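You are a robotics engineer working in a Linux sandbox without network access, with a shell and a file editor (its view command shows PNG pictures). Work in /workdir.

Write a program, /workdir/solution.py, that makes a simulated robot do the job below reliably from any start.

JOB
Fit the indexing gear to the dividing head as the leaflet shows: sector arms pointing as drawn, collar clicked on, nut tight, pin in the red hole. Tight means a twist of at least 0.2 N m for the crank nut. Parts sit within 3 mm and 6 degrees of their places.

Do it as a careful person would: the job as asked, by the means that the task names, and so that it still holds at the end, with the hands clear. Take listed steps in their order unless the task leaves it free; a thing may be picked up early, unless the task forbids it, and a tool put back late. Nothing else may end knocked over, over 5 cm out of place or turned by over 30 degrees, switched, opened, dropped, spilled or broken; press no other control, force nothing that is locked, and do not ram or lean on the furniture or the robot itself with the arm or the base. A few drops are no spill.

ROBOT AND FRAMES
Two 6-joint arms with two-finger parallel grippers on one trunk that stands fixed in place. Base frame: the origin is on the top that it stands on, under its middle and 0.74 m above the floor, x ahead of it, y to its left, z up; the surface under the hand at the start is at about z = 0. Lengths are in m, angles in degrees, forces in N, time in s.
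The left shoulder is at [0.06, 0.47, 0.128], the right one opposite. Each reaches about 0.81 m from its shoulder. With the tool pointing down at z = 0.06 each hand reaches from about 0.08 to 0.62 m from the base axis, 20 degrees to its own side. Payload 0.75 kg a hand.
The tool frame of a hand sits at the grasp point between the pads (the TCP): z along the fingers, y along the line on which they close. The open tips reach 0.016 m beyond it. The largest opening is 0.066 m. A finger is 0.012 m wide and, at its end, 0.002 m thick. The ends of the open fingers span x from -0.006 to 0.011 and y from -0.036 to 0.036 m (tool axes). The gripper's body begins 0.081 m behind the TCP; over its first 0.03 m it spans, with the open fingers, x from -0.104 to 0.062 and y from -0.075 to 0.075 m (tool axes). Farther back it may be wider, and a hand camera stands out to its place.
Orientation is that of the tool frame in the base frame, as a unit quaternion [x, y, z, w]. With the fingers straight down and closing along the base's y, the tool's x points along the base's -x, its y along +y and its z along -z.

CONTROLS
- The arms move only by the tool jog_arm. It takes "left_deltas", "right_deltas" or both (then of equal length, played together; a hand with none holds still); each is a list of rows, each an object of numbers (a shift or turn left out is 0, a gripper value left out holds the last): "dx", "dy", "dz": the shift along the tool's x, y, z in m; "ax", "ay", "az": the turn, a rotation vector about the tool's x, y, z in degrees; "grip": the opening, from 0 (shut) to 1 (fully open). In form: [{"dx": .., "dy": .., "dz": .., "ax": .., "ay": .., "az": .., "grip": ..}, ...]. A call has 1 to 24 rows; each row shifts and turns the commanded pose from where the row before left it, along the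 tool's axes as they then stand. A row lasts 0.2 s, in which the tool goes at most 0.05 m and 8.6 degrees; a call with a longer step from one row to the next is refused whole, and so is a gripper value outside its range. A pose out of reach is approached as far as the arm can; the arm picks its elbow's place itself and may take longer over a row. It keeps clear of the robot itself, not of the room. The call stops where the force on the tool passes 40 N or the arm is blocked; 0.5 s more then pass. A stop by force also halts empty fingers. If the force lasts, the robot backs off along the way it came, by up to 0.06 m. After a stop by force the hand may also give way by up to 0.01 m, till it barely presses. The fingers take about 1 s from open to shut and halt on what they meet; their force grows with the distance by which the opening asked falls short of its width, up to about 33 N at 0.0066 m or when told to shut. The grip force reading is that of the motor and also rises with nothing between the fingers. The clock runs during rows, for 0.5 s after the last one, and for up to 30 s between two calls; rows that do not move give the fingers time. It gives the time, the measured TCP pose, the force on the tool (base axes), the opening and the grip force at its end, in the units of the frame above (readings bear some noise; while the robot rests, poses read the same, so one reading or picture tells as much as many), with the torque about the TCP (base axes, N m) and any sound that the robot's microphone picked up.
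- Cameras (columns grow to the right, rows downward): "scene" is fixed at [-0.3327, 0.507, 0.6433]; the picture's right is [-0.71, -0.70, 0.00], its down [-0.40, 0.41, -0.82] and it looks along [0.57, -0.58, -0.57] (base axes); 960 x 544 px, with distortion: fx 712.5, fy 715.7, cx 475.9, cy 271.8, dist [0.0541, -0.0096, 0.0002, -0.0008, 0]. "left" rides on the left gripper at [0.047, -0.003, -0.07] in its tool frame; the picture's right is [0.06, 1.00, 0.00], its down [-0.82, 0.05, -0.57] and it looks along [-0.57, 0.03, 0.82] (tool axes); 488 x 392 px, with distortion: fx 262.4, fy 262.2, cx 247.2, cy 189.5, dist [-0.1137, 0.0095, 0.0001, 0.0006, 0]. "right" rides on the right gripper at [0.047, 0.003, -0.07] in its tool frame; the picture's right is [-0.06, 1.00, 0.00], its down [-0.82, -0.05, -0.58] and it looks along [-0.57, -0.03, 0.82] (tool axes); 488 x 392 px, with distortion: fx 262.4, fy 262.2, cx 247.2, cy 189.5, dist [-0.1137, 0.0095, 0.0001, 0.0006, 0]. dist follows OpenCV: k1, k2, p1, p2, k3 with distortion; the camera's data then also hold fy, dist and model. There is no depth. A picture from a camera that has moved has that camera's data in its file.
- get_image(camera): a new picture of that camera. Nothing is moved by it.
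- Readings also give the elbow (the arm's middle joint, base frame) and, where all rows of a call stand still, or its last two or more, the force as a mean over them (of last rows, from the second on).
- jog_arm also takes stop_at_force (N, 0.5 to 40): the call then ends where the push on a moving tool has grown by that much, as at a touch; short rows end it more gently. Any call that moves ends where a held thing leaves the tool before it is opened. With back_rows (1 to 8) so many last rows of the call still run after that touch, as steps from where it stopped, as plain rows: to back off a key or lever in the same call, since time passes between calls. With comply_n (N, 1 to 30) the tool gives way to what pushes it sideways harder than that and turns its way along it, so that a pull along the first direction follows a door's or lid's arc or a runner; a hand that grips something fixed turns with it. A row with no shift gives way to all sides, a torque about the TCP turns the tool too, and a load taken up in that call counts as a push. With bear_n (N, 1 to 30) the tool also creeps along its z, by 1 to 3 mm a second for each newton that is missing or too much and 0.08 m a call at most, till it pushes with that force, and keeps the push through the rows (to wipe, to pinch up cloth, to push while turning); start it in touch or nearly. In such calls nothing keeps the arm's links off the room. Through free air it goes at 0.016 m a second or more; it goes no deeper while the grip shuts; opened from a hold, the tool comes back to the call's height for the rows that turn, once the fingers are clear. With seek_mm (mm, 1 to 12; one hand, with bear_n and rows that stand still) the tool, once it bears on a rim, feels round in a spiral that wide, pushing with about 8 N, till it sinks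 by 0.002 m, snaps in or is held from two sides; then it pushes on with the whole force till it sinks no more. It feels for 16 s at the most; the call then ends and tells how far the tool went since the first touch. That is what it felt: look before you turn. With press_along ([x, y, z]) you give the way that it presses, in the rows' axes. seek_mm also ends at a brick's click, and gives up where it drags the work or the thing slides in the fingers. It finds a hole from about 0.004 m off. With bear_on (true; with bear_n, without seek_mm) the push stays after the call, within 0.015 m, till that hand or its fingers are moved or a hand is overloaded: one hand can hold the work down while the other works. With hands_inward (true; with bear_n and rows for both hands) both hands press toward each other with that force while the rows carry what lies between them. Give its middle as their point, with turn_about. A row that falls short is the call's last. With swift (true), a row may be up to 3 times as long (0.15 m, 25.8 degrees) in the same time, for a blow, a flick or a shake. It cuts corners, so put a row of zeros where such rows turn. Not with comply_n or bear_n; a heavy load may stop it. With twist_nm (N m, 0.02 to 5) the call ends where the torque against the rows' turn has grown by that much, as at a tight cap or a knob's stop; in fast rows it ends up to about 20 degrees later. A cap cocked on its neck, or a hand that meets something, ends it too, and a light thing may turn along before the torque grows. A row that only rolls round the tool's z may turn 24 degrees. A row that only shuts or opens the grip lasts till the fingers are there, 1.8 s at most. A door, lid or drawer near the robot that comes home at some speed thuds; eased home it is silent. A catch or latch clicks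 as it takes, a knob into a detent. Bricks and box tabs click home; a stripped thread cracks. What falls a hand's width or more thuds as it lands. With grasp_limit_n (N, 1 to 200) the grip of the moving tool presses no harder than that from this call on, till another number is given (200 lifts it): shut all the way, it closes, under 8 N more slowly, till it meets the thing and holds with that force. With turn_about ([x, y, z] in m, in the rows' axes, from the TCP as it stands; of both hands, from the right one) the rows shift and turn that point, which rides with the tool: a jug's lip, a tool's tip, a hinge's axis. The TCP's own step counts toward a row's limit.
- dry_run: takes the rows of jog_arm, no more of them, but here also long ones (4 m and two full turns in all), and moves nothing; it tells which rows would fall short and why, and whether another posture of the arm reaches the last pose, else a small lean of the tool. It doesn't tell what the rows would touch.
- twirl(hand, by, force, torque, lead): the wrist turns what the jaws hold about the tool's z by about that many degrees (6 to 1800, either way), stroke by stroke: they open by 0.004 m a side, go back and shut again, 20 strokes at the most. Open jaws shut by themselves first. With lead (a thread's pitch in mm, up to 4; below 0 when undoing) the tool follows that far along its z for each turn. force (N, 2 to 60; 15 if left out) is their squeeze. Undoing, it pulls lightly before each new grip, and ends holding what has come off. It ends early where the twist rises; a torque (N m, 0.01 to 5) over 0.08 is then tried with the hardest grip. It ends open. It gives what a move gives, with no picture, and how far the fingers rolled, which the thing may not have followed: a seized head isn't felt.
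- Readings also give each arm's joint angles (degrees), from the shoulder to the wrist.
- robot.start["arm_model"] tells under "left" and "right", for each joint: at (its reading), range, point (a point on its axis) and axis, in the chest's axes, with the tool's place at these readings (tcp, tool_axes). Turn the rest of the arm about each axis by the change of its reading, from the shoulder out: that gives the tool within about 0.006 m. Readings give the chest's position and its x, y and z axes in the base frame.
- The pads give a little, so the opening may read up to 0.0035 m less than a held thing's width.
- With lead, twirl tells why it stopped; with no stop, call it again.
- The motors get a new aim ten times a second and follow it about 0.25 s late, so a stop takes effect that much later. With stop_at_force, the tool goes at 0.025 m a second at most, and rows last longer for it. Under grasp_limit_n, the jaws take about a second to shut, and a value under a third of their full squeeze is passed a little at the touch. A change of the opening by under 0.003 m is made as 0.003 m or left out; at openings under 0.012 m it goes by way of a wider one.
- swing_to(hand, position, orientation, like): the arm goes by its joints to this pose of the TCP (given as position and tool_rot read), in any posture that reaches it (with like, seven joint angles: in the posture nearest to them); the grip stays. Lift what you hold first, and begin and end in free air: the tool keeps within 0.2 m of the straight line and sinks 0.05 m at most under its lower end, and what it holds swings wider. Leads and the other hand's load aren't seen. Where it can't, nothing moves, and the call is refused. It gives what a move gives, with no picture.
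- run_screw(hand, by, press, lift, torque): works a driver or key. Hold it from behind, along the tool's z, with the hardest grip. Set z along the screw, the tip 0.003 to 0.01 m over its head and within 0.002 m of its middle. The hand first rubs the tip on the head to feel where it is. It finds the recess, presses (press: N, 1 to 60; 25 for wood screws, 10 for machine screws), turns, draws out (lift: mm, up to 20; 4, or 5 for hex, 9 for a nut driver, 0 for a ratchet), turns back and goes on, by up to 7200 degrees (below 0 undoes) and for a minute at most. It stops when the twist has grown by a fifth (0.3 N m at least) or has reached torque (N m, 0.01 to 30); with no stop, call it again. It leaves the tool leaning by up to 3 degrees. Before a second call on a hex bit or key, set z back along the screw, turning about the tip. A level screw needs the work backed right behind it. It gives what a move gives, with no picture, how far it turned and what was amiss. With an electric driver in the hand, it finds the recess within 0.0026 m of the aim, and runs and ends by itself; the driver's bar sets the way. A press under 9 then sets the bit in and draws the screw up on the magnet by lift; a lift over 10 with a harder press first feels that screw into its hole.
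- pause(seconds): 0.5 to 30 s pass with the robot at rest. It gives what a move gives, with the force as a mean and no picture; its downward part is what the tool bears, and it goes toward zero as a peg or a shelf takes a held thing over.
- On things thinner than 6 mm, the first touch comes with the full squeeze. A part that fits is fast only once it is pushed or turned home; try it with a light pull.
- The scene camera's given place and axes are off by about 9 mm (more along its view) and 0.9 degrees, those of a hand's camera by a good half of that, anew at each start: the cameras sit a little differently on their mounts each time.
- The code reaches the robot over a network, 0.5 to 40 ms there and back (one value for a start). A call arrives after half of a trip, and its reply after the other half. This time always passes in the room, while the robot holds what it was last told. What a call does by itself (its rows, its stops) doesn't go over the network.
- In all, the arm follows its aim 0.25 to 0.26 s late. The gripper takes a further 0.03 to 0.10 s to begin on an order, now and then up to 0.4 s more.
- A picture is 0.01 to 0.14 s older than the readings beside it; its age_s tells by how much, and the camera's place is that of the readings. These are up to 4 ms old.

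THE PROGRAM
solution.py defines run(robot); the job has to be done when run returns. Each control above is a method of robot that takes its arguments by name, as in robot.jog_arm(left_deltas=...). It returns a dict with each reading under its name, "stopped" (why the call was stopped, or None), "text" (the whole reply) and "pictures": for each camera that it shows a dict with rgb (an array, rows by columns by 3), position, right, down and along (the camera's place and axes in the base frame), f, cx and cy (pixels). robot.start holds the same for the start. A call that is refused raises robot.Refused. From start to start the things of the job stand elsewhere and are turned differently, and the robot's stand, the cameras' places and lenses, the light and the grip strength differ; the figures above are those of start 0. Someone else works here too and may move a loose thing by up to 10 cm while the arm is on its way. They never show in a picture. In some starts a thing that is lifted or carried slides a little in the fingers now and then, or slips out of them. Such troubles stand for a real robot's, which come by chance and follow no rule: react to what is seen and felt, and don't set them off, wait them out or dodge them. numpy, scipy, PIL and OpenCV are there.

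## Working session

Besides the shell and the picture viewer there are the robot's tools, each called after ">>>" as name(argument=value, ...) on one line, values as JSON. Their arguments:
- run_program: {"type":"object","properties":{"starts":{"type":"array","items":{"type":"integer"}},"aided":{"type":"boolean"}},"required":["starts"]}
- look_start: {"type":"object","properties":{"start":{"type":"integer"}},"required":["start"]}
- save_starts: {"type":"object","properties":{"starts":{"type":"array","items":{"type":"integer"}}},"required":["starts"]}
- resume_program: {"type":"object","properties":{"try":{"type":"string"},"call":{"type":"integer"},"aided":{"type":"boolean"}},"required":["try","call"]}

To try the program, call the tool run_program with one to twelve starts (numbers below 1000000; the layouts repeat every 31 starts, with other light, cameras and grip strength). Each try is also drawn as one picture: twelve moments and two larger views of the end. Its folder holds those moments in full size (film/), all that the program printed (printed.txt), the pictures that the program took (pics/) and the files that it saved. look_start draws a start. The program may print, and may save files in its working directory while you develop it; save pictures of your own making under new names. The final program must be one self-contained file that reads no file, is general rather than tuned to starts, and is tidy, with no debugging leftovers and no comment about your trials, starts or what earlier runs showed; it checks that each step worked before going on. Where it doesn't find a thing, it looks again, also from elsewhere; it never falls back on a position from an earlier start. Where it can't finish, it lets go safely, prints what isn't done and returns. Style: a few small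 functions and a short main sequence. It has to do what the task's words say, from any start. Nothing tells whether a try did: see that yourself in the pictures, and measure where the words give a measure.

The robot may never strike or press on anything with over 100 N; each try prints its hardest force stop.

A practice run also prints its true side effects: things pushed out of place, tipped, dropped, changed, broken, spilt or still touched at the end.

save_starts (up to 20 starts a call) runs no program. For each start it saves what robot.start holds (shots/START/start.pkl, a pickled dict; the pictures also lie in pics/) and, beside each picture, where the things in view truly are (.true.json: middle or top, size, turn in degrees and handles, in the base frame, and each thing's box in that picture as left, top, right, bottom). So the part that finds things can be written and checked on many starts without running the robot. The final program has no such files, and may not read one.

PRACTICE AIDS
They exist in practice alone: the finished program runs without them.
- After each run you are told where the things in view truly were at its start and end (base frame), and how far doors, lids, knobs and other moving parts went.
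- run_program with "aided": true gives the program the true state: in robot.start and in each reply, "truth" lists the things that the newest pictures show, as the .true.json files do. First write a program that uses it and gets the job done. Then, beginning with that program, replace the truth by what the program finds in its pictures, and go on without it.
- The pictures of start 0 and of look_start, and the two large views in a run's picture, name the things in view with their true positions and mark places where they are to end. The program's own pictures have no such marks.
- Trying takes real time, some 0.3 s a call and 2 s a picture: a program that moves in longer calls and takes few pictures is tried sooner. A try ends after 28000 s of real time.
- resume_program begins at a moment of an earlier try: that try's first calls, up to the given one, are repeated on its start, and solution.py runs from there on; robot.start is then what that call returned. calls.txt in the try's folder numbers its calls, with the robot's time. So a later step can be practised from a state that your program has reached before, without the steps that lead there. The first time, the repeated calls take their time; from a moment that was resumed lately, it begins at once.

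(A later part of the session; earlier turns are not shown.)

```bash
cd /workdir && ls && wc -l src/* dev/*.py
```

```text
dev
pics
py
runs
shots
solution.py
src
start0
    71 src/10_base.py
    62 src/20_shape.py
    48 src/25_parts.py
    87 src/30_view.py
   115 src/35_find.py
   171 src/40_model.py
   117 src/50_arm.py
    35 src/55_room.py
    96 src/60_bench.py
   137 src/70_take.py
   270 src/75_fit.py
  1261 dev/core.py
    17 dev/cov.py
    17 dev/crop.py
    75 dev/dims.py
     4 dev/ed.py
     4 dev/end.py
    43 dev/errm.py
    21 dev/errm2.py
    16 dev/f2.py
    11 dev/f3.py
    35 dev/fing.py
    22 dev/fric.py
    32 dev/geo.py
    19 dev/hand.py
    18 dev/kin.py
     4 dev/lay.py
    25 dev/leaf.py
    18 dev/leaf2.py
    39 dev/lib0.py
     9 dev/list_truth.py
    14 dev/m1.py
    12 dev/m2.py
    18 dev/m_probe.py
    12 dev/m_survey.py
    17 dev/mock.py
    17 dev/mont.py
     6 dev/nn.py
    11 dev/post.py
    52 dev/prelude.py
    84 dev/sfm.py
     8 dev/t.py
     6 dev/t2.py
    22 dev/tr.py
    15 dev/v.py
    14 dev/wall.py
  3207 total
```

```bash
cd /workdir && cat src/10_base.py src/20_shape.py src/25_parts.py
```

```text
"""Fits the indexing gear to the dividing head.

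The arms first calibrate themselves on the bench's texture. Each part is then found by its outline, taken,
measured in the fingers and threaded onto the spindle, and its seat is checked in a picture.
Lengths are in mm and angles in degrees; poses are 4 x 4 matrices.
"""
from itertools import combinations, product

import cv2
import numpy as np
from scipy.optimize import least_squares
from scipy.spatial.transform import Rotation

DEBUG = True


class Trouble(Exception):
    """A step did not work."""


# ---------------------------------------------------------------- poses

def pose(x=0.0, y=0.0, z=0.0, rx=0.0, ry=0.0, rz=0.0):
    """The pose with this shift and rotation vector."""
    T = np.eye(4)
    T[:3, :3] = cv2.Rodrigues(np.radians([rx, ry, rz]))[0]
    T[:3, 3] = x, y, z
    return T


def down(x=0.0, y=0.0, z=0.0, turn=0.0, tilt=0.0):
    """The pose of fingers that point down, their camera facing the way of turn and the hand leaning that way."""
    return pose(x, y, z, rz=turn) @ pose(ry=180 + tilt)


def inverse(T):
    return np.linalg.inv(T)


def carry(T, points):
    return np.asarray(points) @ T[:3, :3].T + T[:3, 3]


def nudged(T, x=0.0, y=0.0, z=0.0, rx=0.0, ry=0.0, rz=0.0):
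    """T shifted, and turned about its own origin, along the outer frame's axes."""
    N = pose(0, 0, 0, rx, ry, rz) @ T
    N[:3, 3] = T[:3, 3] + (x, y, z)
    return N


def gap(A, B):
    """The nudge that takes A to B."""
    return np.r_[B[:3, 3] - A[:3, 3], Rotation.from_matrix(B[:3, :3] @ A[:3, :3].T).as_rotvec(degrees=True)]


def heading(T):
    return np.degrees(np.arctan2(T[1, 0], T[0, 0]))


def lean(T):
    return np.degrees(np.arccos(np.clip(T[2, 2], -1, 1)))


def wrap(angle):
    return (angle + 180) % 360 - 180


def length(v):
    return np.linalg.norm(v, axis=-1)


# ---------------------------------------------------------------- shapes

class Prism:
    """An upright solid, or a hole, whose outline is the hull of some circles (x, y, radius)."""

    def __init__(self, circles, foot, top, hole=False, rim_only=False):
        self.foot, self.top, self.hole, self.rim_only = foot, top, hole, rim_only
        self.circles = circles = np.array([(0, 0, circles)] if np.isscalar(circles) else circles, float)
        turn = np.radians(np.arange(0.5, 361))
        out = np.c_[np.cos(turn), np.sin(turn)]
        support = out @ circles[:, :2].T + circles[:, 2]
        outermost = circles[support.argmax(1)]
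        hull = outermost[:, :2] + outermost[:, 2:] * out
        along = np.r_[0, np.cumsum(length(np.diff(hull, axis=0)))]
        stops = np.linspace(0, along[-1], int(np.clip(along[-1] / 1.5, 8, 150)), endpoint=False)
        self.points = np.c_[np.interp(stops, along, hull[:, 0]), np.interp(stops, along, hull[:, 1])]
        self.normals = out[np.searchsorted(along, stops)] * (-1 if hole else 1)
        self.faces, self.support = out[:-1:15], support.max(1)[:-1:15]

    def moved(self, T):
        circles = np.c_[carry(T, self.circles * (1, 1, 0))[:, :2], self.circles[:, 2]]
        return Prism(circles, self.foot + T[2, 3], self.top + T[2, 3], self.hole, self.rim_only)

    def outside(self, points):
        """Roughly how far points lie outside; below zero inside."""
        sideways = (points[..., :2] @ self.faces.T - self.support).max(-1)
        return np.maximum(sideways, np.maximum(self.foot - points[..., 2], points[..., 2] - self.top))

    def edges(self, eye):
        """Points on the contour as seen from eye, and the contour's direction at each."""
        facing = (((eye[:2] - self.points) * self.normals).sum(1) > 0) & (not self.rim_only)
        ways = np.c_[-self.normals[:, 1], self.normals[:, 0], np.zeros(len(facing))]
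        rows = []
        for z, shown in ((self.top, facing != (eye[2] > self.top)), (self.foot, facing != (eye[2] < self.foot))):
            rows.append(np.c_[self.points, np.full(len(facing), z), ways][shown])
        for x, y in self.points[(facing != np.roll(facing, 1)) & (not self.hole)]:
            rows += [[(x, y, z, 0, 0, 1)] for z in np.arange(self.foot + 1.5, self.top - 1.4, 1.2)]
        return np.vstack(rows)


def hidden(shape, points, eye, margin=-0.3):
    """Which points, given in the shape's frame, the shape hides from eye."""
    way = (eye - points) / length(eye - points)[:, None]
    steps = points[:, None] + way[:, None] * np.r_[1:12, 12:90:2.5][:, None]
    blocked = np.zeros(steps.shape[:2], bool)
    for prism in shape:
        if not prism.hole:
            blocked |= prism.outside(steps) < margin
        elif not prism.rim_only:
            blocked &= prism.outside(steps) > -margin
    return blocked.any(1)


def contour(shape, eye):
    rows = np.vstack([prism.edges(eye) for prism in shape])
    return rows[~hidden(shape, rows[:, :3], eye)]


def box(x0, x1, y0, y1, r):
    return [(x, y, r) for x in (x0 + r, x1 - r) for y in (y0 + r, y1 - r)]


def hole_circle(count, radius, size):
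    turn = np.arange(count) * 2 * np.pi / count
    return [Prism([(radius * np.cos(a), radius * np.sin(a), size)], 0, 4.8, True, True) for a in turn]


class Part:
    """A shape, the poses in which it may rest, the height of its face, and points on it of a known hue."""

    def __init__(self, name, shape, rests, face, hue, spots, is_round=False):
        self.name, self.shape, self.rests, self.face = name, shape, rests, face
        self.hue, self.spots, self.is_round = hue, np.array(spots, float), is_round


def ring_spots(radius, z):
    return [carry(pose(rz=a), (radius, 0, z)) for a in range(0, 360, 30)]


# All frames have z along the spindle; x points to the red hole, or along the arm or the crank.
SECTOR = [Prism(18.9, 0, 3.5), Prism([(18, 0, 5), (42.6, 0, 2.8)], 0, 3.5), Prism([(27.7, 0, 3.1)], 3.5, 10.3),
          Prism(12.15, 0, 3.5, True)]
POINTER = [(x, 0, 3.5) for x in (21, 33, 36, 39, 42)]
HEAD = Part("dividing head",
            [Prism(box(-46, 46, -38, 38, 14.5), 0, 49.6, rim_only=True), Prism(30, 50, 56.5), Prism(11.8, 56.5, 68.5),
             Prism(10, 70, 77.5), Prism(box(-5.7, 5.7, -4.1, 4.1, 2.5), 78, 85.5), Prism(4, 85.5, 94),
             Prism([(-22.5, 0, 2.3)], 56.5, 60.5)],
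            [pose()], 56.5, "green", ring_spots(35, 50))
HEAD_BULK = [Prism(box(-67, 67, -40, 40, 6), 0, 14), Prism(box(-19, 19, 0, 47, 2), 0, 48),
             Prism(box(-12, 12, 0, 68, 2), 15, 42)]
LEAFLET = [Prism(box(0, 328, -210, 210, 1), -120, 0)]
PLATE = Part("index plate",
             [Prism(46.7, 0, 4.8), Prism(12.1, 0, 4.8, True)] + hole_circle(1, -22.5, 2.3) + hole_circle(24, 40, 1.45)
             + hole_circle(21, 34.5, 1.45) + hole_circle(18, 29, 1.45),
             [pose(z=24), pose()], 4.8, "grey", ring_spots(17, 4.8))
GOLD = Part("gold sector arm", SECTOR, [pose(z=16), pose()], 3.5, "gold", POINTER)
BLACK = Part("black sector arm", SECTOR, [pose(z=16), pose()], 3.5, "grey", POINTER)
COLLAR = Part("spring collar", [Prism(16.8, 0, 7.9), Prism(10.3, 0, 7.9, True)],
              [pose()], 8, "brown", ring_spots(13.6, 8), True)
CRANK = Part("index crank",
             [Prism([(0, 0, 12.9), (40, 0, 8.8)], 0, 7.8), Prism(box(-5.8, 5.8, -4.4, 4.4, 2), 0, 7.8, True, True),
              Prism([(40, 0, 3.8)], 0, 7.8, True, True)],
             [pose()], 8, "grey", [(x, y, 8) for x in (12, 20, 28) for y in (-5, 5)])
NUT = Part("crank nut", [Prism(12.7, 3.3, 13.9), Prism(4.3, 0, 14, True, True)],
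           [pose()], 14, "gold", ring_spots(8.5, 14), True)
PIN = Part("index pin", [Prism(7.5, -12, 12), Prism(3.4, -33, -12), Prism(1.4, -41, -33)],
           [pose(z=7.5, ry=90)], 0, "red", [(0, 0, z) for z in range(-6, 7, 3)], True)
PARTS = PLATE, GOLD, BLACK, COLLAR, CRANK, NUT, PIN
```

```bash
cd /workdir && cat src/30_view.py src/35_find.py
```

```text
# ---------------------------------------------------------------- pictures

class View:
    """A picture with its camera's pose; clear marks the pixels that no finger covers."""

    def __init__(self, picture, T):
        self.rgb, self.T = picture["rgb"], T
        self.K = np.array([[picture["f"], 0, picture["cx"]], [0, picture["fy"], picture["cy"]], [0, 0, 1]])
        self.dist = np.array(picture["dist"], float)
        self.clear = np.ones(self.rgb.shape[:2], np.uint8)
        grey = self.rgb[..., 1]
        self.white = np.median(self.rgb[grey >= np.percentile(grey, 70)], 0) + 1
        mix = np.float32([[0.33, 0.34, 0.33], [1.5, -1.5, 0], [0.6, 0.6, -1.2]])
        self.tones = cv2.GaussianBlur(np.sqrt(np.float32(self.rgb) + 8) @ mix.T, (0, 0), 0.7)

    def pixels(self, points):
        p = carry(inverse(self.T), points)
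        x, y = np.moveaxis(np.clip(p[..., :2] / np.maximum(p[..., 2:], 1e-3), -1.4, 1.4), -1, 0)
        k1, k2, p1, p2, _ = self.dist
        r = x * x + y * y
        k = 1 + k1 * r + k2 * r * r + 2 * p1 * y + 2 * p2 * x
        return np.stack([x * k + p2 * r, y * k + p1 * r], -1) * self.K.diagonal()[:2] + self.K[:2, 2]

    def rays(self, pixels):
        flat = cv2.undistortPointsIter(np.float64(pixels)[:, None], self.K, self.dist, None, None, (1, 20, 0))
        return np.c_[flat[:, 0], np.ones(len(flat))]

    def shows(self, points):
        return sample(self.clear, self.pixels(points)[None])[0] > 0


def sample(image, pixels):
    return cv2.remap(image, np.float32(pixels), None, cv2.INTER_LINEAR)


def nearest_edges(view, T, rows, reach):
    """Across each contour point, the likeliest edge: its pixel, its normal, how far off and how strong it is."""
    at = view.pixels(carry(T, rows[:, :3]))
    way = view.pixels(carry(T, rows[:, :3] + 0.1 * rows[:, 3:])) - at
    way /= length(way)[:, None] + 1e-9
    normal = way[:, ::-1] * (1, -1)
    offsets = np.arange(-reach - 1, reach + 1.1, 0.5)
    line = at[:, None] + normal[:, None] * offsets[:, None]
    tones = sum(sample(view.tones, line + k * way[:, None]) for k in (-1, 0, 1)) / 3
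    slope = length(tones[:, 2:] - tones[:, :-2])
    before, here, after = slope[:, :-2], slope[:, 1:-1], slope[:, 2:]
    peaks = here * (here >= before) * (here > after)
    best = np.arange(len(at)), (np.sqrt(peaks) * np.exp(-0.7 * (offsets[2:-2] / reach) ** 2)).argmax(1)
    bend = np.maximum(2 * here - before - after, 1e-6)
    off = offsets[2:-2][best[1]] + np.clip(0.25 * (after - before) / bend, -0.25, 0.25)[best]
    return at + normal * off[:, None], normal, off, peaks[best]


def visible_contour(view, shape, T, screens):
    rows = contour(shape, carry(inverse(T), view.T[:3, 3]))
    shown = view.shows(carry(T, rows[:, :3]))
    for screen, S in screens:
        shown &= ~hidden(screen, carry(inverse(S) @ T, rows[:, :3]), carry(inverse(S), view.T[:3, 3]), 0.7)
    return rows[shown]


def fit(views, shape, guess, spread, reaches=(6, 4, 3, 2, 2), screens=()):
    """Lays a shape's contour on the edges in the views; gives its pose and the share of contour that matches.

    spread is how far each of the six nudges may be expected to go; screens are (shape, pose) in front of it.
    """
    nudge, share = np.zeros(6), 0.0
    seen = [(view, rows) for view in views if len(rows := visible_contour(view, shape, guess, screens)) > 15]
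    for reach in reaches if seen else ():
        T = nudged(guess, *nudge)
        slopes, offs, strengths = [], [], []
        for view, rows in seen:
            edge, normal, off, strength = nearest_edges(view, T, rows, reach)
            moved = [view.pixels(carry(nudged(guess, *(nudge + step)), rows[:, :3])) for step in np.eye(6) * 0.01]
            slopes.append((((moved - edge) * normal).sum(-1) + off).T / 0.01)
            offs.append(off)
            strengths.append(strength)
        J, off, strength = np.vstack(slopes), np.concatenate(offs), np.concatenate(strengths)
        prior, step = 1 / np.square(spread), np.zeros(6)
        for scale in (reach, reach / 2, reach / 4, reach / 4):
            weight = np.minimum(strength / 0.5, 1) ** 2 / (1 + ((off - J @ step) / scale) ** 2)
            step = np.linalg.solve(J.T * weight @ J + np.diag(prior), J.T * weight @ off - prior * nudge)
        nudge += step
        share = np.mean((np.abs(off - J @ step) < 1) & (strength > 0.22))
    return nudged(guess, *nudge), share


# ---------------------------------------------------------------- finding things

BENCH = (-130, 510, -480, 480)
HUES = {"grey": (-0.03, -0.08), "gold": (0.06, 0.33), "brown": (0.25, 0.26), "red": (0.55, -0.05),
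        "green": (-0.19, 0.27)}


def top_view(view, area, z):
    """For a 1 mm grid over the area at height z: the pixel of each point, and how well the view shows it."""
    y, x = np.meshgrid(np.arange(area[2], area[3]), np.arange(area[0], area[1]))
    grid = np.dstack([x, y, np.full(x.shape, z)])
    pixels, distance = view.pixels(grid), length(grid - view.T[:3, 3])
    steep = (view.T[2, 3] - z) / distance
    return pixels, np.float32(sample(view.clear, pixels) * (steep > 0.5) * (200 * steep / distance) ** 2)


def edge_map(views, area, z):
    """The edges at height z on which the views agree, with their direction as a doubled angle."""
    total, weights = 0, 0.02
    for view in views:
        pixels, weight = top_view(view, area, z)
        tones = cv2.GaussianBlur(sample(view.tones, pixels), (0, 0), 0.7)
        slope = np.gradient(tones, axis=0) + 1j * np.gradient(tones, axis=1)
        total = total + weight * (slope ** 2).sum(2) / ((np.abs(slope) ** 2).sum(2) + 0.12)
        weights = weights + weight
    return total / weights


def best_matches(edges, area, rows, turns, count=4):
    """The poses on the bench, turned by one of turns, at which a contour lies best on the edge map."""
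    spectrum, best, best_turn = np.fft.fft2(edges), np.zeros(edges.shape), np.zeros(edges.shape)
    for turn in turns:
        points, ways = carry(pose(rz=turn), rows[:, :3]), carry(pose(rz=turn), rows[:, 3:])
        pattern = np.zeros_like(edges)
        pattern[tuple(np.int32(np.round(points[:, :2])).T)] = -(ways[:, 0] + 1j * ways[:, 1]) ** 2
        score = np.fft.ifft2(spectrum * np.fft.fft2(pattern).conj()).real / np.abs(pattern).sum()
        best_turn[score > best] = turn
        best = np.maximum(best, score)
    for _ in range(count):
        i, j = np.unravel_index(best.argmax(), best.shape)
        yield pose(area[0] + i, area[2] + j, rz=best_turn[i, j]), best[i, j]
        best[max(i - 12, 0):i + 13, max(j - 12, 0):j + 13] = 0


def find_leaflet(views):
    """The pose of the leaflet's face, from the line on which it stands."""
    area = (230, *BENCH[1:])
    foot = np.array([(0, y, 0, 0, 1, 0) for y in range(-210, 210)])
    return next(best_matches(edge_map(views, area, 0), area, foot, np.arange(-20, 20, 0.25)))[0] @ pose(ry=-54)


def tints(views, points):
    """The colour at each point as two numbers, against the bench's colour; nan where no view shows it."""
    found = [np.full((len(points), 2), np.nan)]
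    for view in views:
        root = np.sqrt((sample(view.rgb, view.pixels(points)[None])[0] + 3.0) / view.white)
        tint = -np.diff(root) / root.mean(1, keepdims=True)
        found.append(np.where(view.shows(points)[:, None], tint, np.nan))
    return np.ma.median(np.ma.masked_invalid(found), 0).filled(np.nan)


def has_hue(views, part, T):
    tint = tints(views, carry(T, part.spots))
    tint = tint[~np.isnan(tint[:, 0])]
    return len(tint) > 0 and min(HUES, key=lambda hue: length(np.median(tint, 0) - HUES[hue])) == part.hue


def nearest_views(views, point, count=4):
    showing = [view for view in views if view.shows(point[None])[0]]
    return sorted(showing, key=lambda view: length(view.T[:3, 3] - point) ** 2 / view.T[2, 3])[:count]


def enough(part):
    """The share of its contour by which a part is known; the pin's bright shaft hardly shows against the bench."""
    return 0.38 if part is PIN else 0.55


def turned_to_red(views, T):
    """The plate's pose, turned so that its x points to the red hole."""
    turns = np.arange(0, 360, 1.5)
    redness = np.nan_to_num(tints(views, np.array([carry(T @ pose(rz=a), (40, 0, 4.8)) for a in turns]))[:, 0])
    return T @ pose(rz=turns[sum(np.roll(redness, k) for k in range(-3, 4)).argmax()])


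def turned_to_nose(views, T):
    """The head's pose, turned half round if need be, so that its y points to the dark spindle nose."""
    def brightness(T):
        nose = carry(T, (0, 60, 30))
        return np.mean([sample(view.rgb, view.pixels([[nose]])) / view.white for view in nearest_views(views, nose, 8)])

    return min((T, T @ pose(rz=180)), key=brightness)


def search(views, part, area=BENCH):
    """The pose of a part that rests somewhere in the area, or None."""
    found = []
    for rest in part.rests:
        shape = part.shape[:2] if part is PLATE else part.shape[1:2] if part is HEAD else part.shape
        rows = contour(shape, carry(inverse(rest), (0, 0, 1e4)))
        rows = np.c_[carry(rest, rows[:, :3]), rows[:, 3:] @ rest[:3, :3].T]
        turns = [0] if part in (HEAD, PLATE, COLLAR, NUT) else range(0, 360, 4)
        for T, score in best_matches(edge_map(views, area, rest[2, 3] + part.face), area, rows, turns):
            near = nearest_views(views, carry(T @ rest, (0, 0, part.face)))
            guesses = [T @ pose(rz=a) for a in range(0, 360, 15)] if part is HEAD else [T @ rest]
            for guess in guesses:
                if has_hue(near, part, guess):
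                    guess = turned_to_red(near, guess) if part is PLATE else guess
                    found.append((*fit(near, part.shape, guess, (3, 3, 0.3, 0.1, 0.1, 4), (4, 3, 2)), score))
        if DEBUG > 1: print("  search", part.name, [(np.round([*T[:3, 3], heading(T)]).tolist(), round(float(s), 2), round(float(c), 2)) for T, s, c in sorted(found, key=lambda f: -f[1] - f[2])[:3]])
        T, share, score = max(found, key=lambda f: f[1] + f[2], default=(None, 0, 0))
        if share > 0.55 and score > 0.2:
            return T
    return None
```

```bash
cd /workdir && cat src/40_model.py src/50_arm.py src/55_room.py
```

```text
# ---------------------------------------------------------------- the arms' true geometry

SHOULDER, UPPER_ARM, FOREARM, HAND, OPEN = np.array([60, 470, 128]), (59.5, 0, 300), 300, 199.7, 66
TIP = np.array([3.5, 0, 15.7])
FINGER = np.array([(16.2, 19.7, -24), (8.36, 1.53, 16), (8.36, 0.07, 16), (-1.32, -0.08, 15.3), (-16, 4.1, -24.7)])


class Fingers:
    """The contour that the hand's camera sees of its fingers at an opening, from the middle of their tips."""
    hole = rim_only = True

    def __init__(self, width):
        self.lines = [(FINGER + (0, width / 2, 0)) * (1, side, 1) - TIP for side in (-1, 1)]

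    def edges(self, eye):
        return np.array([np.r_[a + (b - a) * t, (b - a) / length(b - a)] for line in self.lines
                         for a, b, end in ((line[1], line[0], 0.5), (line[2], line[3], 0.9), (line[3], line[4], 0.5))
                         for t in np.linspace(0.1, end, 14)])

    def uncovered(self, view):
        """Marks the pixels that the fingers leave clear; the view's pose is given from the tips' middle."""
        clear = np.ones_like(view.clear)
        for line in self.lines:
            corners = view.pixels(line)
            corners[[0, -1]] += 4 * (corners[[0, -1]] - corners[[1, -2]])
            cv2.fillPoly(clear, [np.int32(corners)], 0)
        return cv2.erode(clear, np.ones((9, 9)), borderValue=0)


class Linkage:
    """An arm's kinematics, with the errors of its joint readings and of its camera's mount."""

    def __init__(self, shoulder, mount):
        self.shoulder, self.mount = shoulder, mount
        self.errors = np.zeros(15)

    def forward(self, q):
        return (pose(*self.shoulder, rz=q[0]) @ pose(ry=q[1]) @ pose(*UPPER_ARM, ry=q[2]) @ pose(z=FOREARM, rz=q[3])
                @ pose(ry=q[4]) @ pose(z=HAND, rz=q[5]))

    def backward(self, T):
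        wrist, upper = carry(T, (0, 0, -HAND)) - self.shoulder, length(UPPER_ARM)
        bend = np.arccos(np.clip((wrist @ wrist - upper ** 2 - FOREARM ** 2) / (2 * upper * FOREARM), -1, 1))
        kink = np.arctan2(UPPER_ARM[0], UPPER_ARM[2])
        lift = np.arctan2(length(wrist[:2]), wrist[2]) - np.angle(upper + FOREARM * np.exp(1j * bend))
        q = np.degrees([np.arctan2(wrist[1], wrist[0]), lift - kink, bend + kink])
        R = (pose(rz=q[0]) @ pose(ry=q[1] + q[2]))[:3, :3].T @ T[:3, :3]
        return np.r_[q, np.degrees(np.arctan2([R[1, 2], length(R[:2, 2]), R[2, 1]], [R[0, 2], R[2, 2], -R[2, 0]]))]

    def elbow(self, q):
        return carry(pose(*self.shoulder, rz=q[0]) @ pose(ry=q[1]), (0, 0, UPPER_ARM[2]))

    def joint_error(self, q):
        return self.errors[:6] + np.r_[self.errors[6:9] * (q[:3] - (-0.15 * self.shoulder[1], 0, 95)) / 57, 0, 0, 0]

    def tips(self, q):
        """The true pose of the fingertips' middle at these joint readings."""
        return self.forward(q + self.joint_error(q)) @ pose(*TIP)

    def readings(self, T):
        q = self.backward(T @ pose(*-TIP))
        return q - self.joint_error(q)

    def camera(self, q):
        return self.tips(q) @ pose(*self.errors[9:]) @ self.mount

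    def play(self, q):
        reach = length((self.forward(q)[:3, 3] - self.shoulder)[:2])
        return np.array([0.1, 0.35 + reach / 750, 0.42, 0.17, 0.2, 0.15])

    def line(self, start, end, pace, swing=8):
        """Tool poses along a straight line between two postures, which turn as the joints do."""
        A, B = self.forward(start), self.forward(end)
        count = int(length(gap(A, B)[:3]) / pace) + 2
        while True:
            way = np.array([self.forward(q) for q in np.linspace(start, end, count)])
            way[:, :3, 3] = np.linspace(A[:3, 3], B[:3, 3], count)
            if (way[1:, :3, :3] * way[:-1, :3, :3]).sum((1, 2)).min() > 1 + 2 * np.cos(np.radians(swing)):
                return way
            count += count // 4 + 1


class HandView(View):
    """A picture from a hand's camera, placed by its arm's joint readings."""

    def __init__(self, picture, linkage, q, width):
        super().__init__(picture, linkage.mount)
        self.picture, self.linkage, self.q = picture, linkage, q
        self.clear = Fingers(width).uncovered(self)
        self.T = linkage.camera(q)


def bare_bench(view):
    """The bench from above: for each point its pixel, its brightness and whether it is seen to be bare."""
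    pixels, weight = top_view(view, BENCH, 0)
    colour = cv2.GaussianBlur(np.float32(sample(view.rgb, pixels) / view.white), (0, 0), 1)
    grey = colour.mean(2) + 0.02
    bare = (weight > 0) & (grey > 0.5) & (np.ptp(colour, axis=2) < 0.3 * grey)
    return pixels, grey, cv2.erode(np.float32(bare), np.ones((7, 7)))


def bare_spots(views):
    """Places on the bench that are bare for some way round."""
    free = cv2.erode(sum(bare_bench(view)[2] for view in views), np.ones((95, 95)), borderValue=0)
    return np.argwhere(free[::30, ::30]) * 30 + BENCH[::2]


def bench_marks(view):
    """Features of the bench's mottle: their places on the bench, their rays and their descriptors."""
    pixels, grey, bare = bare_bench(view)
    mottle = np.log(grey) - cv2.GaussianBlur(np.log(grey) * bare, (0, 0), 5) / (cv2.GaussianBlur(bare, (0, 0), 5) + 1e-6)
    marks, descriptors = cv2.SIFT_create(2000, contrastThreshold=0.02).detectAndCompute(
        np.uint8(np.clip(128 + 1500 * mottle * bare, 0, 255)), np.uint8(cv2.erode(bare, np.ones((7, 7)))))
    if len(marks) < 10:
        return None
    places = np.array([mark.pt for mark in marks])
    return places, view.rays(sample(np.float32(pixels), places[None])[0]), descriptors


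def shared_marks(views):
    """Rows of two views' numbers and their two rays to the same spot on the bench."""
    marks, rows = [(i, found) for i, view in enumerate(views) if (found := bench_marks(view))], []
    for (i, first), (j, second) in combinations(marks, 2):
        pairs = np.array([(m.queryIdx, m.trainIdx) for m, rival in cv2.BFMatcher().knnMatch(first[2], second[2], 2)
                          if m.distance < 0.8 * rival.distance
                          and length(first[0][m.queryIdx] - second[0][m.trainIdx]) < 70])
        if len(pairs) >= 15:
            agree = cv2.findHomography(first[0][pairs[:, 0]], second[0][pairs[:, 1]], cv2.RANSAC, 1.5)[1].ravel() > 0
            rows += [np.r_[i, j, first[1][a], second[1][b]] for a, b in pairs[agree] if agree.sum() >= 12]
    return np.array(rows)


def calibrate(views):
    """Finds the arms' errors for which all views agree on a level bench, and corrects the views' poses."""
    linkages, rows = list(dict.fromkeys(view.linkage for view in views)), shared_marks(views)
    if len(rows) < 200:
        raise Trouble("too little of the bench was seen to calibrate the arms")
    expected = np.tile([1.5, 0.7, 0.8, 4, 2, 3, 0.1, 0.5, 0.5, 0.5, 0.3, 0.5, 0.3, 0.5, 0.1], len(linkages))

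    def misfit(errors, scale):
        for linkage, own in zip(linkages, np.split(errors * expected, len(linkages))):
            linkage.errors = own
        T = np.array([view.linkage.camera(view.q) for view in views])[np.int32(rows[:, :2])]
        rays = np.einsum("nkij,nkj->nki", T[..., :3, :3], rows[:, 2:].reshape(-1, 2, 3))
        spots = T[..., :2, 3] - rays[..., :2] * (T[..., 2, 3] / rays[..., 2])[..., None]
        off = (spots[:, 0] - spots[:, 1]) * 400 / T[..., 2, 3].sum(1, keepdims=True)
        return np.r_[0.5 * (off / np.hypot(1, length(off) / scale)[:, None]).ravel(), errors]

    errors = np.zeros(len(expected))
    for scale in (20, 4, 1):
        errors = least_squares(misfit, errors, args=(scale,), method="lm", ftol=1e-4).x
    if DEBUG: print("calibrate", len(rows), np.median(np.abs(misfit(errors, 100))) * 2, np.round(errors * expected, 2).tolist())
    misfit(errors, 1)
    for view in views:
        view.T = view.linkage.camera(view.q)


def find_mount(mount, pictures):
    """The camera's true pose from the fingertips, out of pictures that show the open fingers."""
    views, fingers = [View(picture, mount) for picture in pictures], Fingers(OPEN)
    shifts, rows = np.mgrid[-18:19, -14:15, -24:25].reshape(3, -1).T, fingers.edges(None)[::3]
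    outward = np.sign(rows[:, 1:2] * (np.abs(rows[:, 4:5]) - 0.25)) * (0, 0.7, 0)
    light = sum(view.tones[..., 0] for view in views)
    beside, on = (sample(light, views[0].pixels(points + shifts[:, None]).reshape(37 * 29, -1, 2))
                  for points in (rows[:, :3] + outward, rows[:, :3] - outward))
    guess = pose(*shifts[(beside - on).reshape(len(shifts), -1).sum(1).argmax()])
    T, share = fit(views, [fingers], guess, (3, 3, 3, 0.15, 0.1, 0.5), (4, 3, 2, 2))
    if DEBUG: print("mount", np.round(gap(pose(), T), 2), round(share, 2))
    return inverse(T) @ mount


# ---------------------------------------------------------------- moving an arm

def camera_pose(picture):
    T = pose(*1000 * np.array(picture["position"]))
    T[:3, :3] = Rotation.from_matrix(np.c_[picture["right"], picture["down"], picture["along"]]).as_matrix()
    return T


def row(A, B):
    """The jog row from tool pose A to B."""
    step = gap(pose(), inverse(A) @ B) / (1000, 1000, 1000, 1, 1, 1)
    return dict(zip(("dx", "dy", "dz", "ax", "ay", "az"), step.tolist()))


class Arm:
    """One arm. Friction gives each joint some play about a sag, so its aim has to lead where it is to go."""

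    def __init__(self, robot, side):
        self.robot, self.side, self.sign = robot, side, 1 if side == "left" else -1
        self.given_mount = inverse(self.tool(robot.start)) @ camera_pose(robot.start["pictures"][side])
        self.linkage = Linkage(SHOULDER * (1, self.sign, 1), pose(*-TIP) @ self.given_mount)
        self.replies = ""
        self.take_in(robot.start)
        self.aim, self.sag = self.q, np.zeros(6)
        self.part, self.held, self.last_touch, self.is_shut = None, None, self.tips, False

    def tool(self, reply):
        turn = Rotation.from_quat(reply[self.side + "_tool_rot"]).as_rotvec(degrees=True)
        return pose(*1000 * np.array(reply[self.side + "_position"]), *turn)

    def take_in(self, reply):
        self.q = self.linkage.backward(self.tool(reply))
        self.width = 1000 * reply[self.side + "_gripper_width"]
        self.twist = reply[self.side + "_ft_torque"][2]
        self.replies += reply["text"]

    @property
    def tips(self):
        return self.linkage.tips(self.q)

    def jog(self, rows, **options):
        for first in range(0, len(rows), 24):
            reply = self.robot.jog_arm(**{self.side + "_deltas": rows[first:first + 24]}, **options)
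            self.take_in(reply)
            self.last_touch = self.tips if self.part else self.last_touch
            if reply["stopped"] or "out of reach" in reply["text"]:
                if DEBUG: print('  stop', np.round(self.q), np.round(self.aim))
                self.aim, self.sag = self.q, np.zeros(6)
                return False
        return True

    def aim_at(self, *aims, pace=40, swing=8, **options):
        """Leads the aim along straight lines; tells whether it got there without a stop."""
        way = [self.linkage.forward(self.aim)]
        for aim in aims:
            way += list(self.linkage.line(self.aim, aim, pace, swing)[1:])
            self.aim = aim
        return self.jog([row(A, B) for A, B in zip(way, way[1:])] + [{"dz": 0}], **options)

    def step(self, T, pace=40):
        """One move toward a pose of the fingertips; the play is taken up first, so that they set off straight."""
        before, goal = self.q, self.linkage.readings(T)
        way, play = np.clip((goal - before) / (0.08, 0.25, 0.35, 0.3, 0.3, 0.3), -1, 1), self.linkage.play(goal)
        lead = np.abs(way) * self.sag + way * play + (1 - np.abs(way)) * (self.aim - before)
        if not self.aim_at(before + lead, goal + lead, pace=pace):
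            raise Trouble(f"the {self.side} arm was stopped on its way")
        lag, moved = self.aim - self.q, self.q - before
        self.sag += np.clip(np.abs(moved) - 0.2, 0, 0.7) * (lag - np.sign(moved) * play - self.sag)
        self.sag += 0.7 * (np.clip(self.sag, lag - play, lag + play) - self.sag)

    def settle(self, T, within=0.5, tries=8):
        for _ in range(tries):
            if length(gap(self.tips, T) * (1, 1, 0.5, 0.3, 0.3, 0.3)) < within:
                break
            self.step(T, 15)
            if DEBUG > 1: print("    settle", np.round(gap(self.tips, T), 2))

    def descend(self, T, heights=(8, 4, 0)):
        """Comes down in stages, so that the joints' play stays taken up on one side."""
        for height in heights:
            self.step(nudged(T, z=height), 3)
            if DEBUG > 1: print("    descend", height, gap(self.tips, T))

    def push(self, A, B, **options):
        """Moves the aim on as from pose A to B, wherever the fingers are held up."""
        return self.aim_at(self.aim + self.linkage.readings(B) - self.linkage.readings(A), pace=3, swing=3, **options)

    def press(self, force, rows=10, **options):
        """Bears straight down with a force."""
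        self.jog([{"dz": 0}] * rows, bear_n=force, press_along=(-self.tips[2, :3]).tolist(), **options)
        self.aim = self.q

    def roll(self, to, swing=8, **options):
        """Turns the wrist alone; tells whether it got there without a stop."""
        return self.aim_at(np.r_[self.aim[:5], to], swing=swing, **options)

    def rise(self, height):
        start = self.tips
        for z in [z for z in (3, 10) if z < height] + [height]:
            self.step(nudged(start, z=z), 10 if z > 10 else 4)
            if DEBUG and z == 3: print("  rise", gap(start, self.tips)[:3])

    def grip(self, width):
        self.is_shut = width == 0
        self.jog([{"grip": min(float(width) / OPEN, 1)}, {"dz": 0}])

    def let_go(self, by):
        self.part = None
        if self.is_shut:
            self.grip(self.width + by)

    def look(self):
        picture = self.robot.get_image(camera=self.side)["pictures"][self.side]
        self.q = self.linkage.backward(camera_pose(picture) @ inverse(self.given_mount))
        return HandView(picture, self.linkage, self.q, self.width)


# ---------------------------------------------------------------- keeping clear

JOINT_RANGE = np.array([(-150, -60, 25, -160, 16, -168), (150, 62, 170, 160, 121, 168)])
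ROBOT_BODY = [([Prism(53, 0, 70), Prism(34, 70, 114)], pose()), ([Prism(23, 0, 500)], pose(z=100, ry=-20)),
              *(([Prism(105, 0, 12), Prism(82, 0, 150)], pose(60, y)) for y in (-470, 470))]
ELBOW_ROOM = 590
FINGER_BALLS = np.array([(0, 1.5, -4, 4), (-1, 3.5, -13, 7), (-2, 6, -27, 12), (-4, 11, -48, 19), (-4, 13, -78, 23)])
HAND_BALLS = np.array([*product((-27, -11, 5, 21), np.linspace(-69, 69, 9), (-103, -119), [7]),
                       (45, 0, -94, 17), (-52, 0, -140, 22), (-90, 0, -131, 31), (-3, 0, -155, 36)])


def balls(arm, q, width):
    """Balls (x, y, z, radius) that cover the fingers, what they hold, the hand and the forearm."""
    hand = np.vstack([HAND_BALLS, *((FINGER_BALLS + (0, width / 2, 0, 0)) * (1, side, 1, 1) for side in (-1, 1))])
    for prism in (prism for prism in arm.part.shape if not prism.hole) if arm.part else ():
        rim = carry(arm.held, [(x, y, prism.foot + 2) for x, y in prism.points[::8]])
        hand = np.vstack([hand, np.c_[rim, np.full(len(rim), 2)]])
    hand[:, :3] = carry(arm.linkage.tips(q), hand[:, :3])
    forearm = np.linspace(carry(arm.linkage.forward(q), (0, 0, -HAND)), arm.linkage.elbow(q), 6)
    return np.vstack([hand, np.c_[forearm, [48, 42, 38, 32, 32, 22]]])


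def clearance(arm, q, width, obstacles):
    """The least distance of the arm from the obstacles, the bench and the walls; far below zero out of range."""
    if (q < JOINT_RANGE[0]).any() or (q > JOINT_RANGE[1]).any():
        return -1000
    centres, radii = np.split(balls(arm, q, width), [3], axis=1)
    distance = ELBOW_ROOM - np.abs(centres[:, 1])
    distance[:len(HAND_BALLS)] = np.minimum(distance, centres[:, 2])[:len(HAND_BALLS)]
    for shape, T in obstacles:
        local = carry(inverse(T), centres)
        distance = np.min([distance] + [prism.outside(local) for prism in shape if not prism.hole], 0)
    return (distance - radii[:, 0]).min()
```

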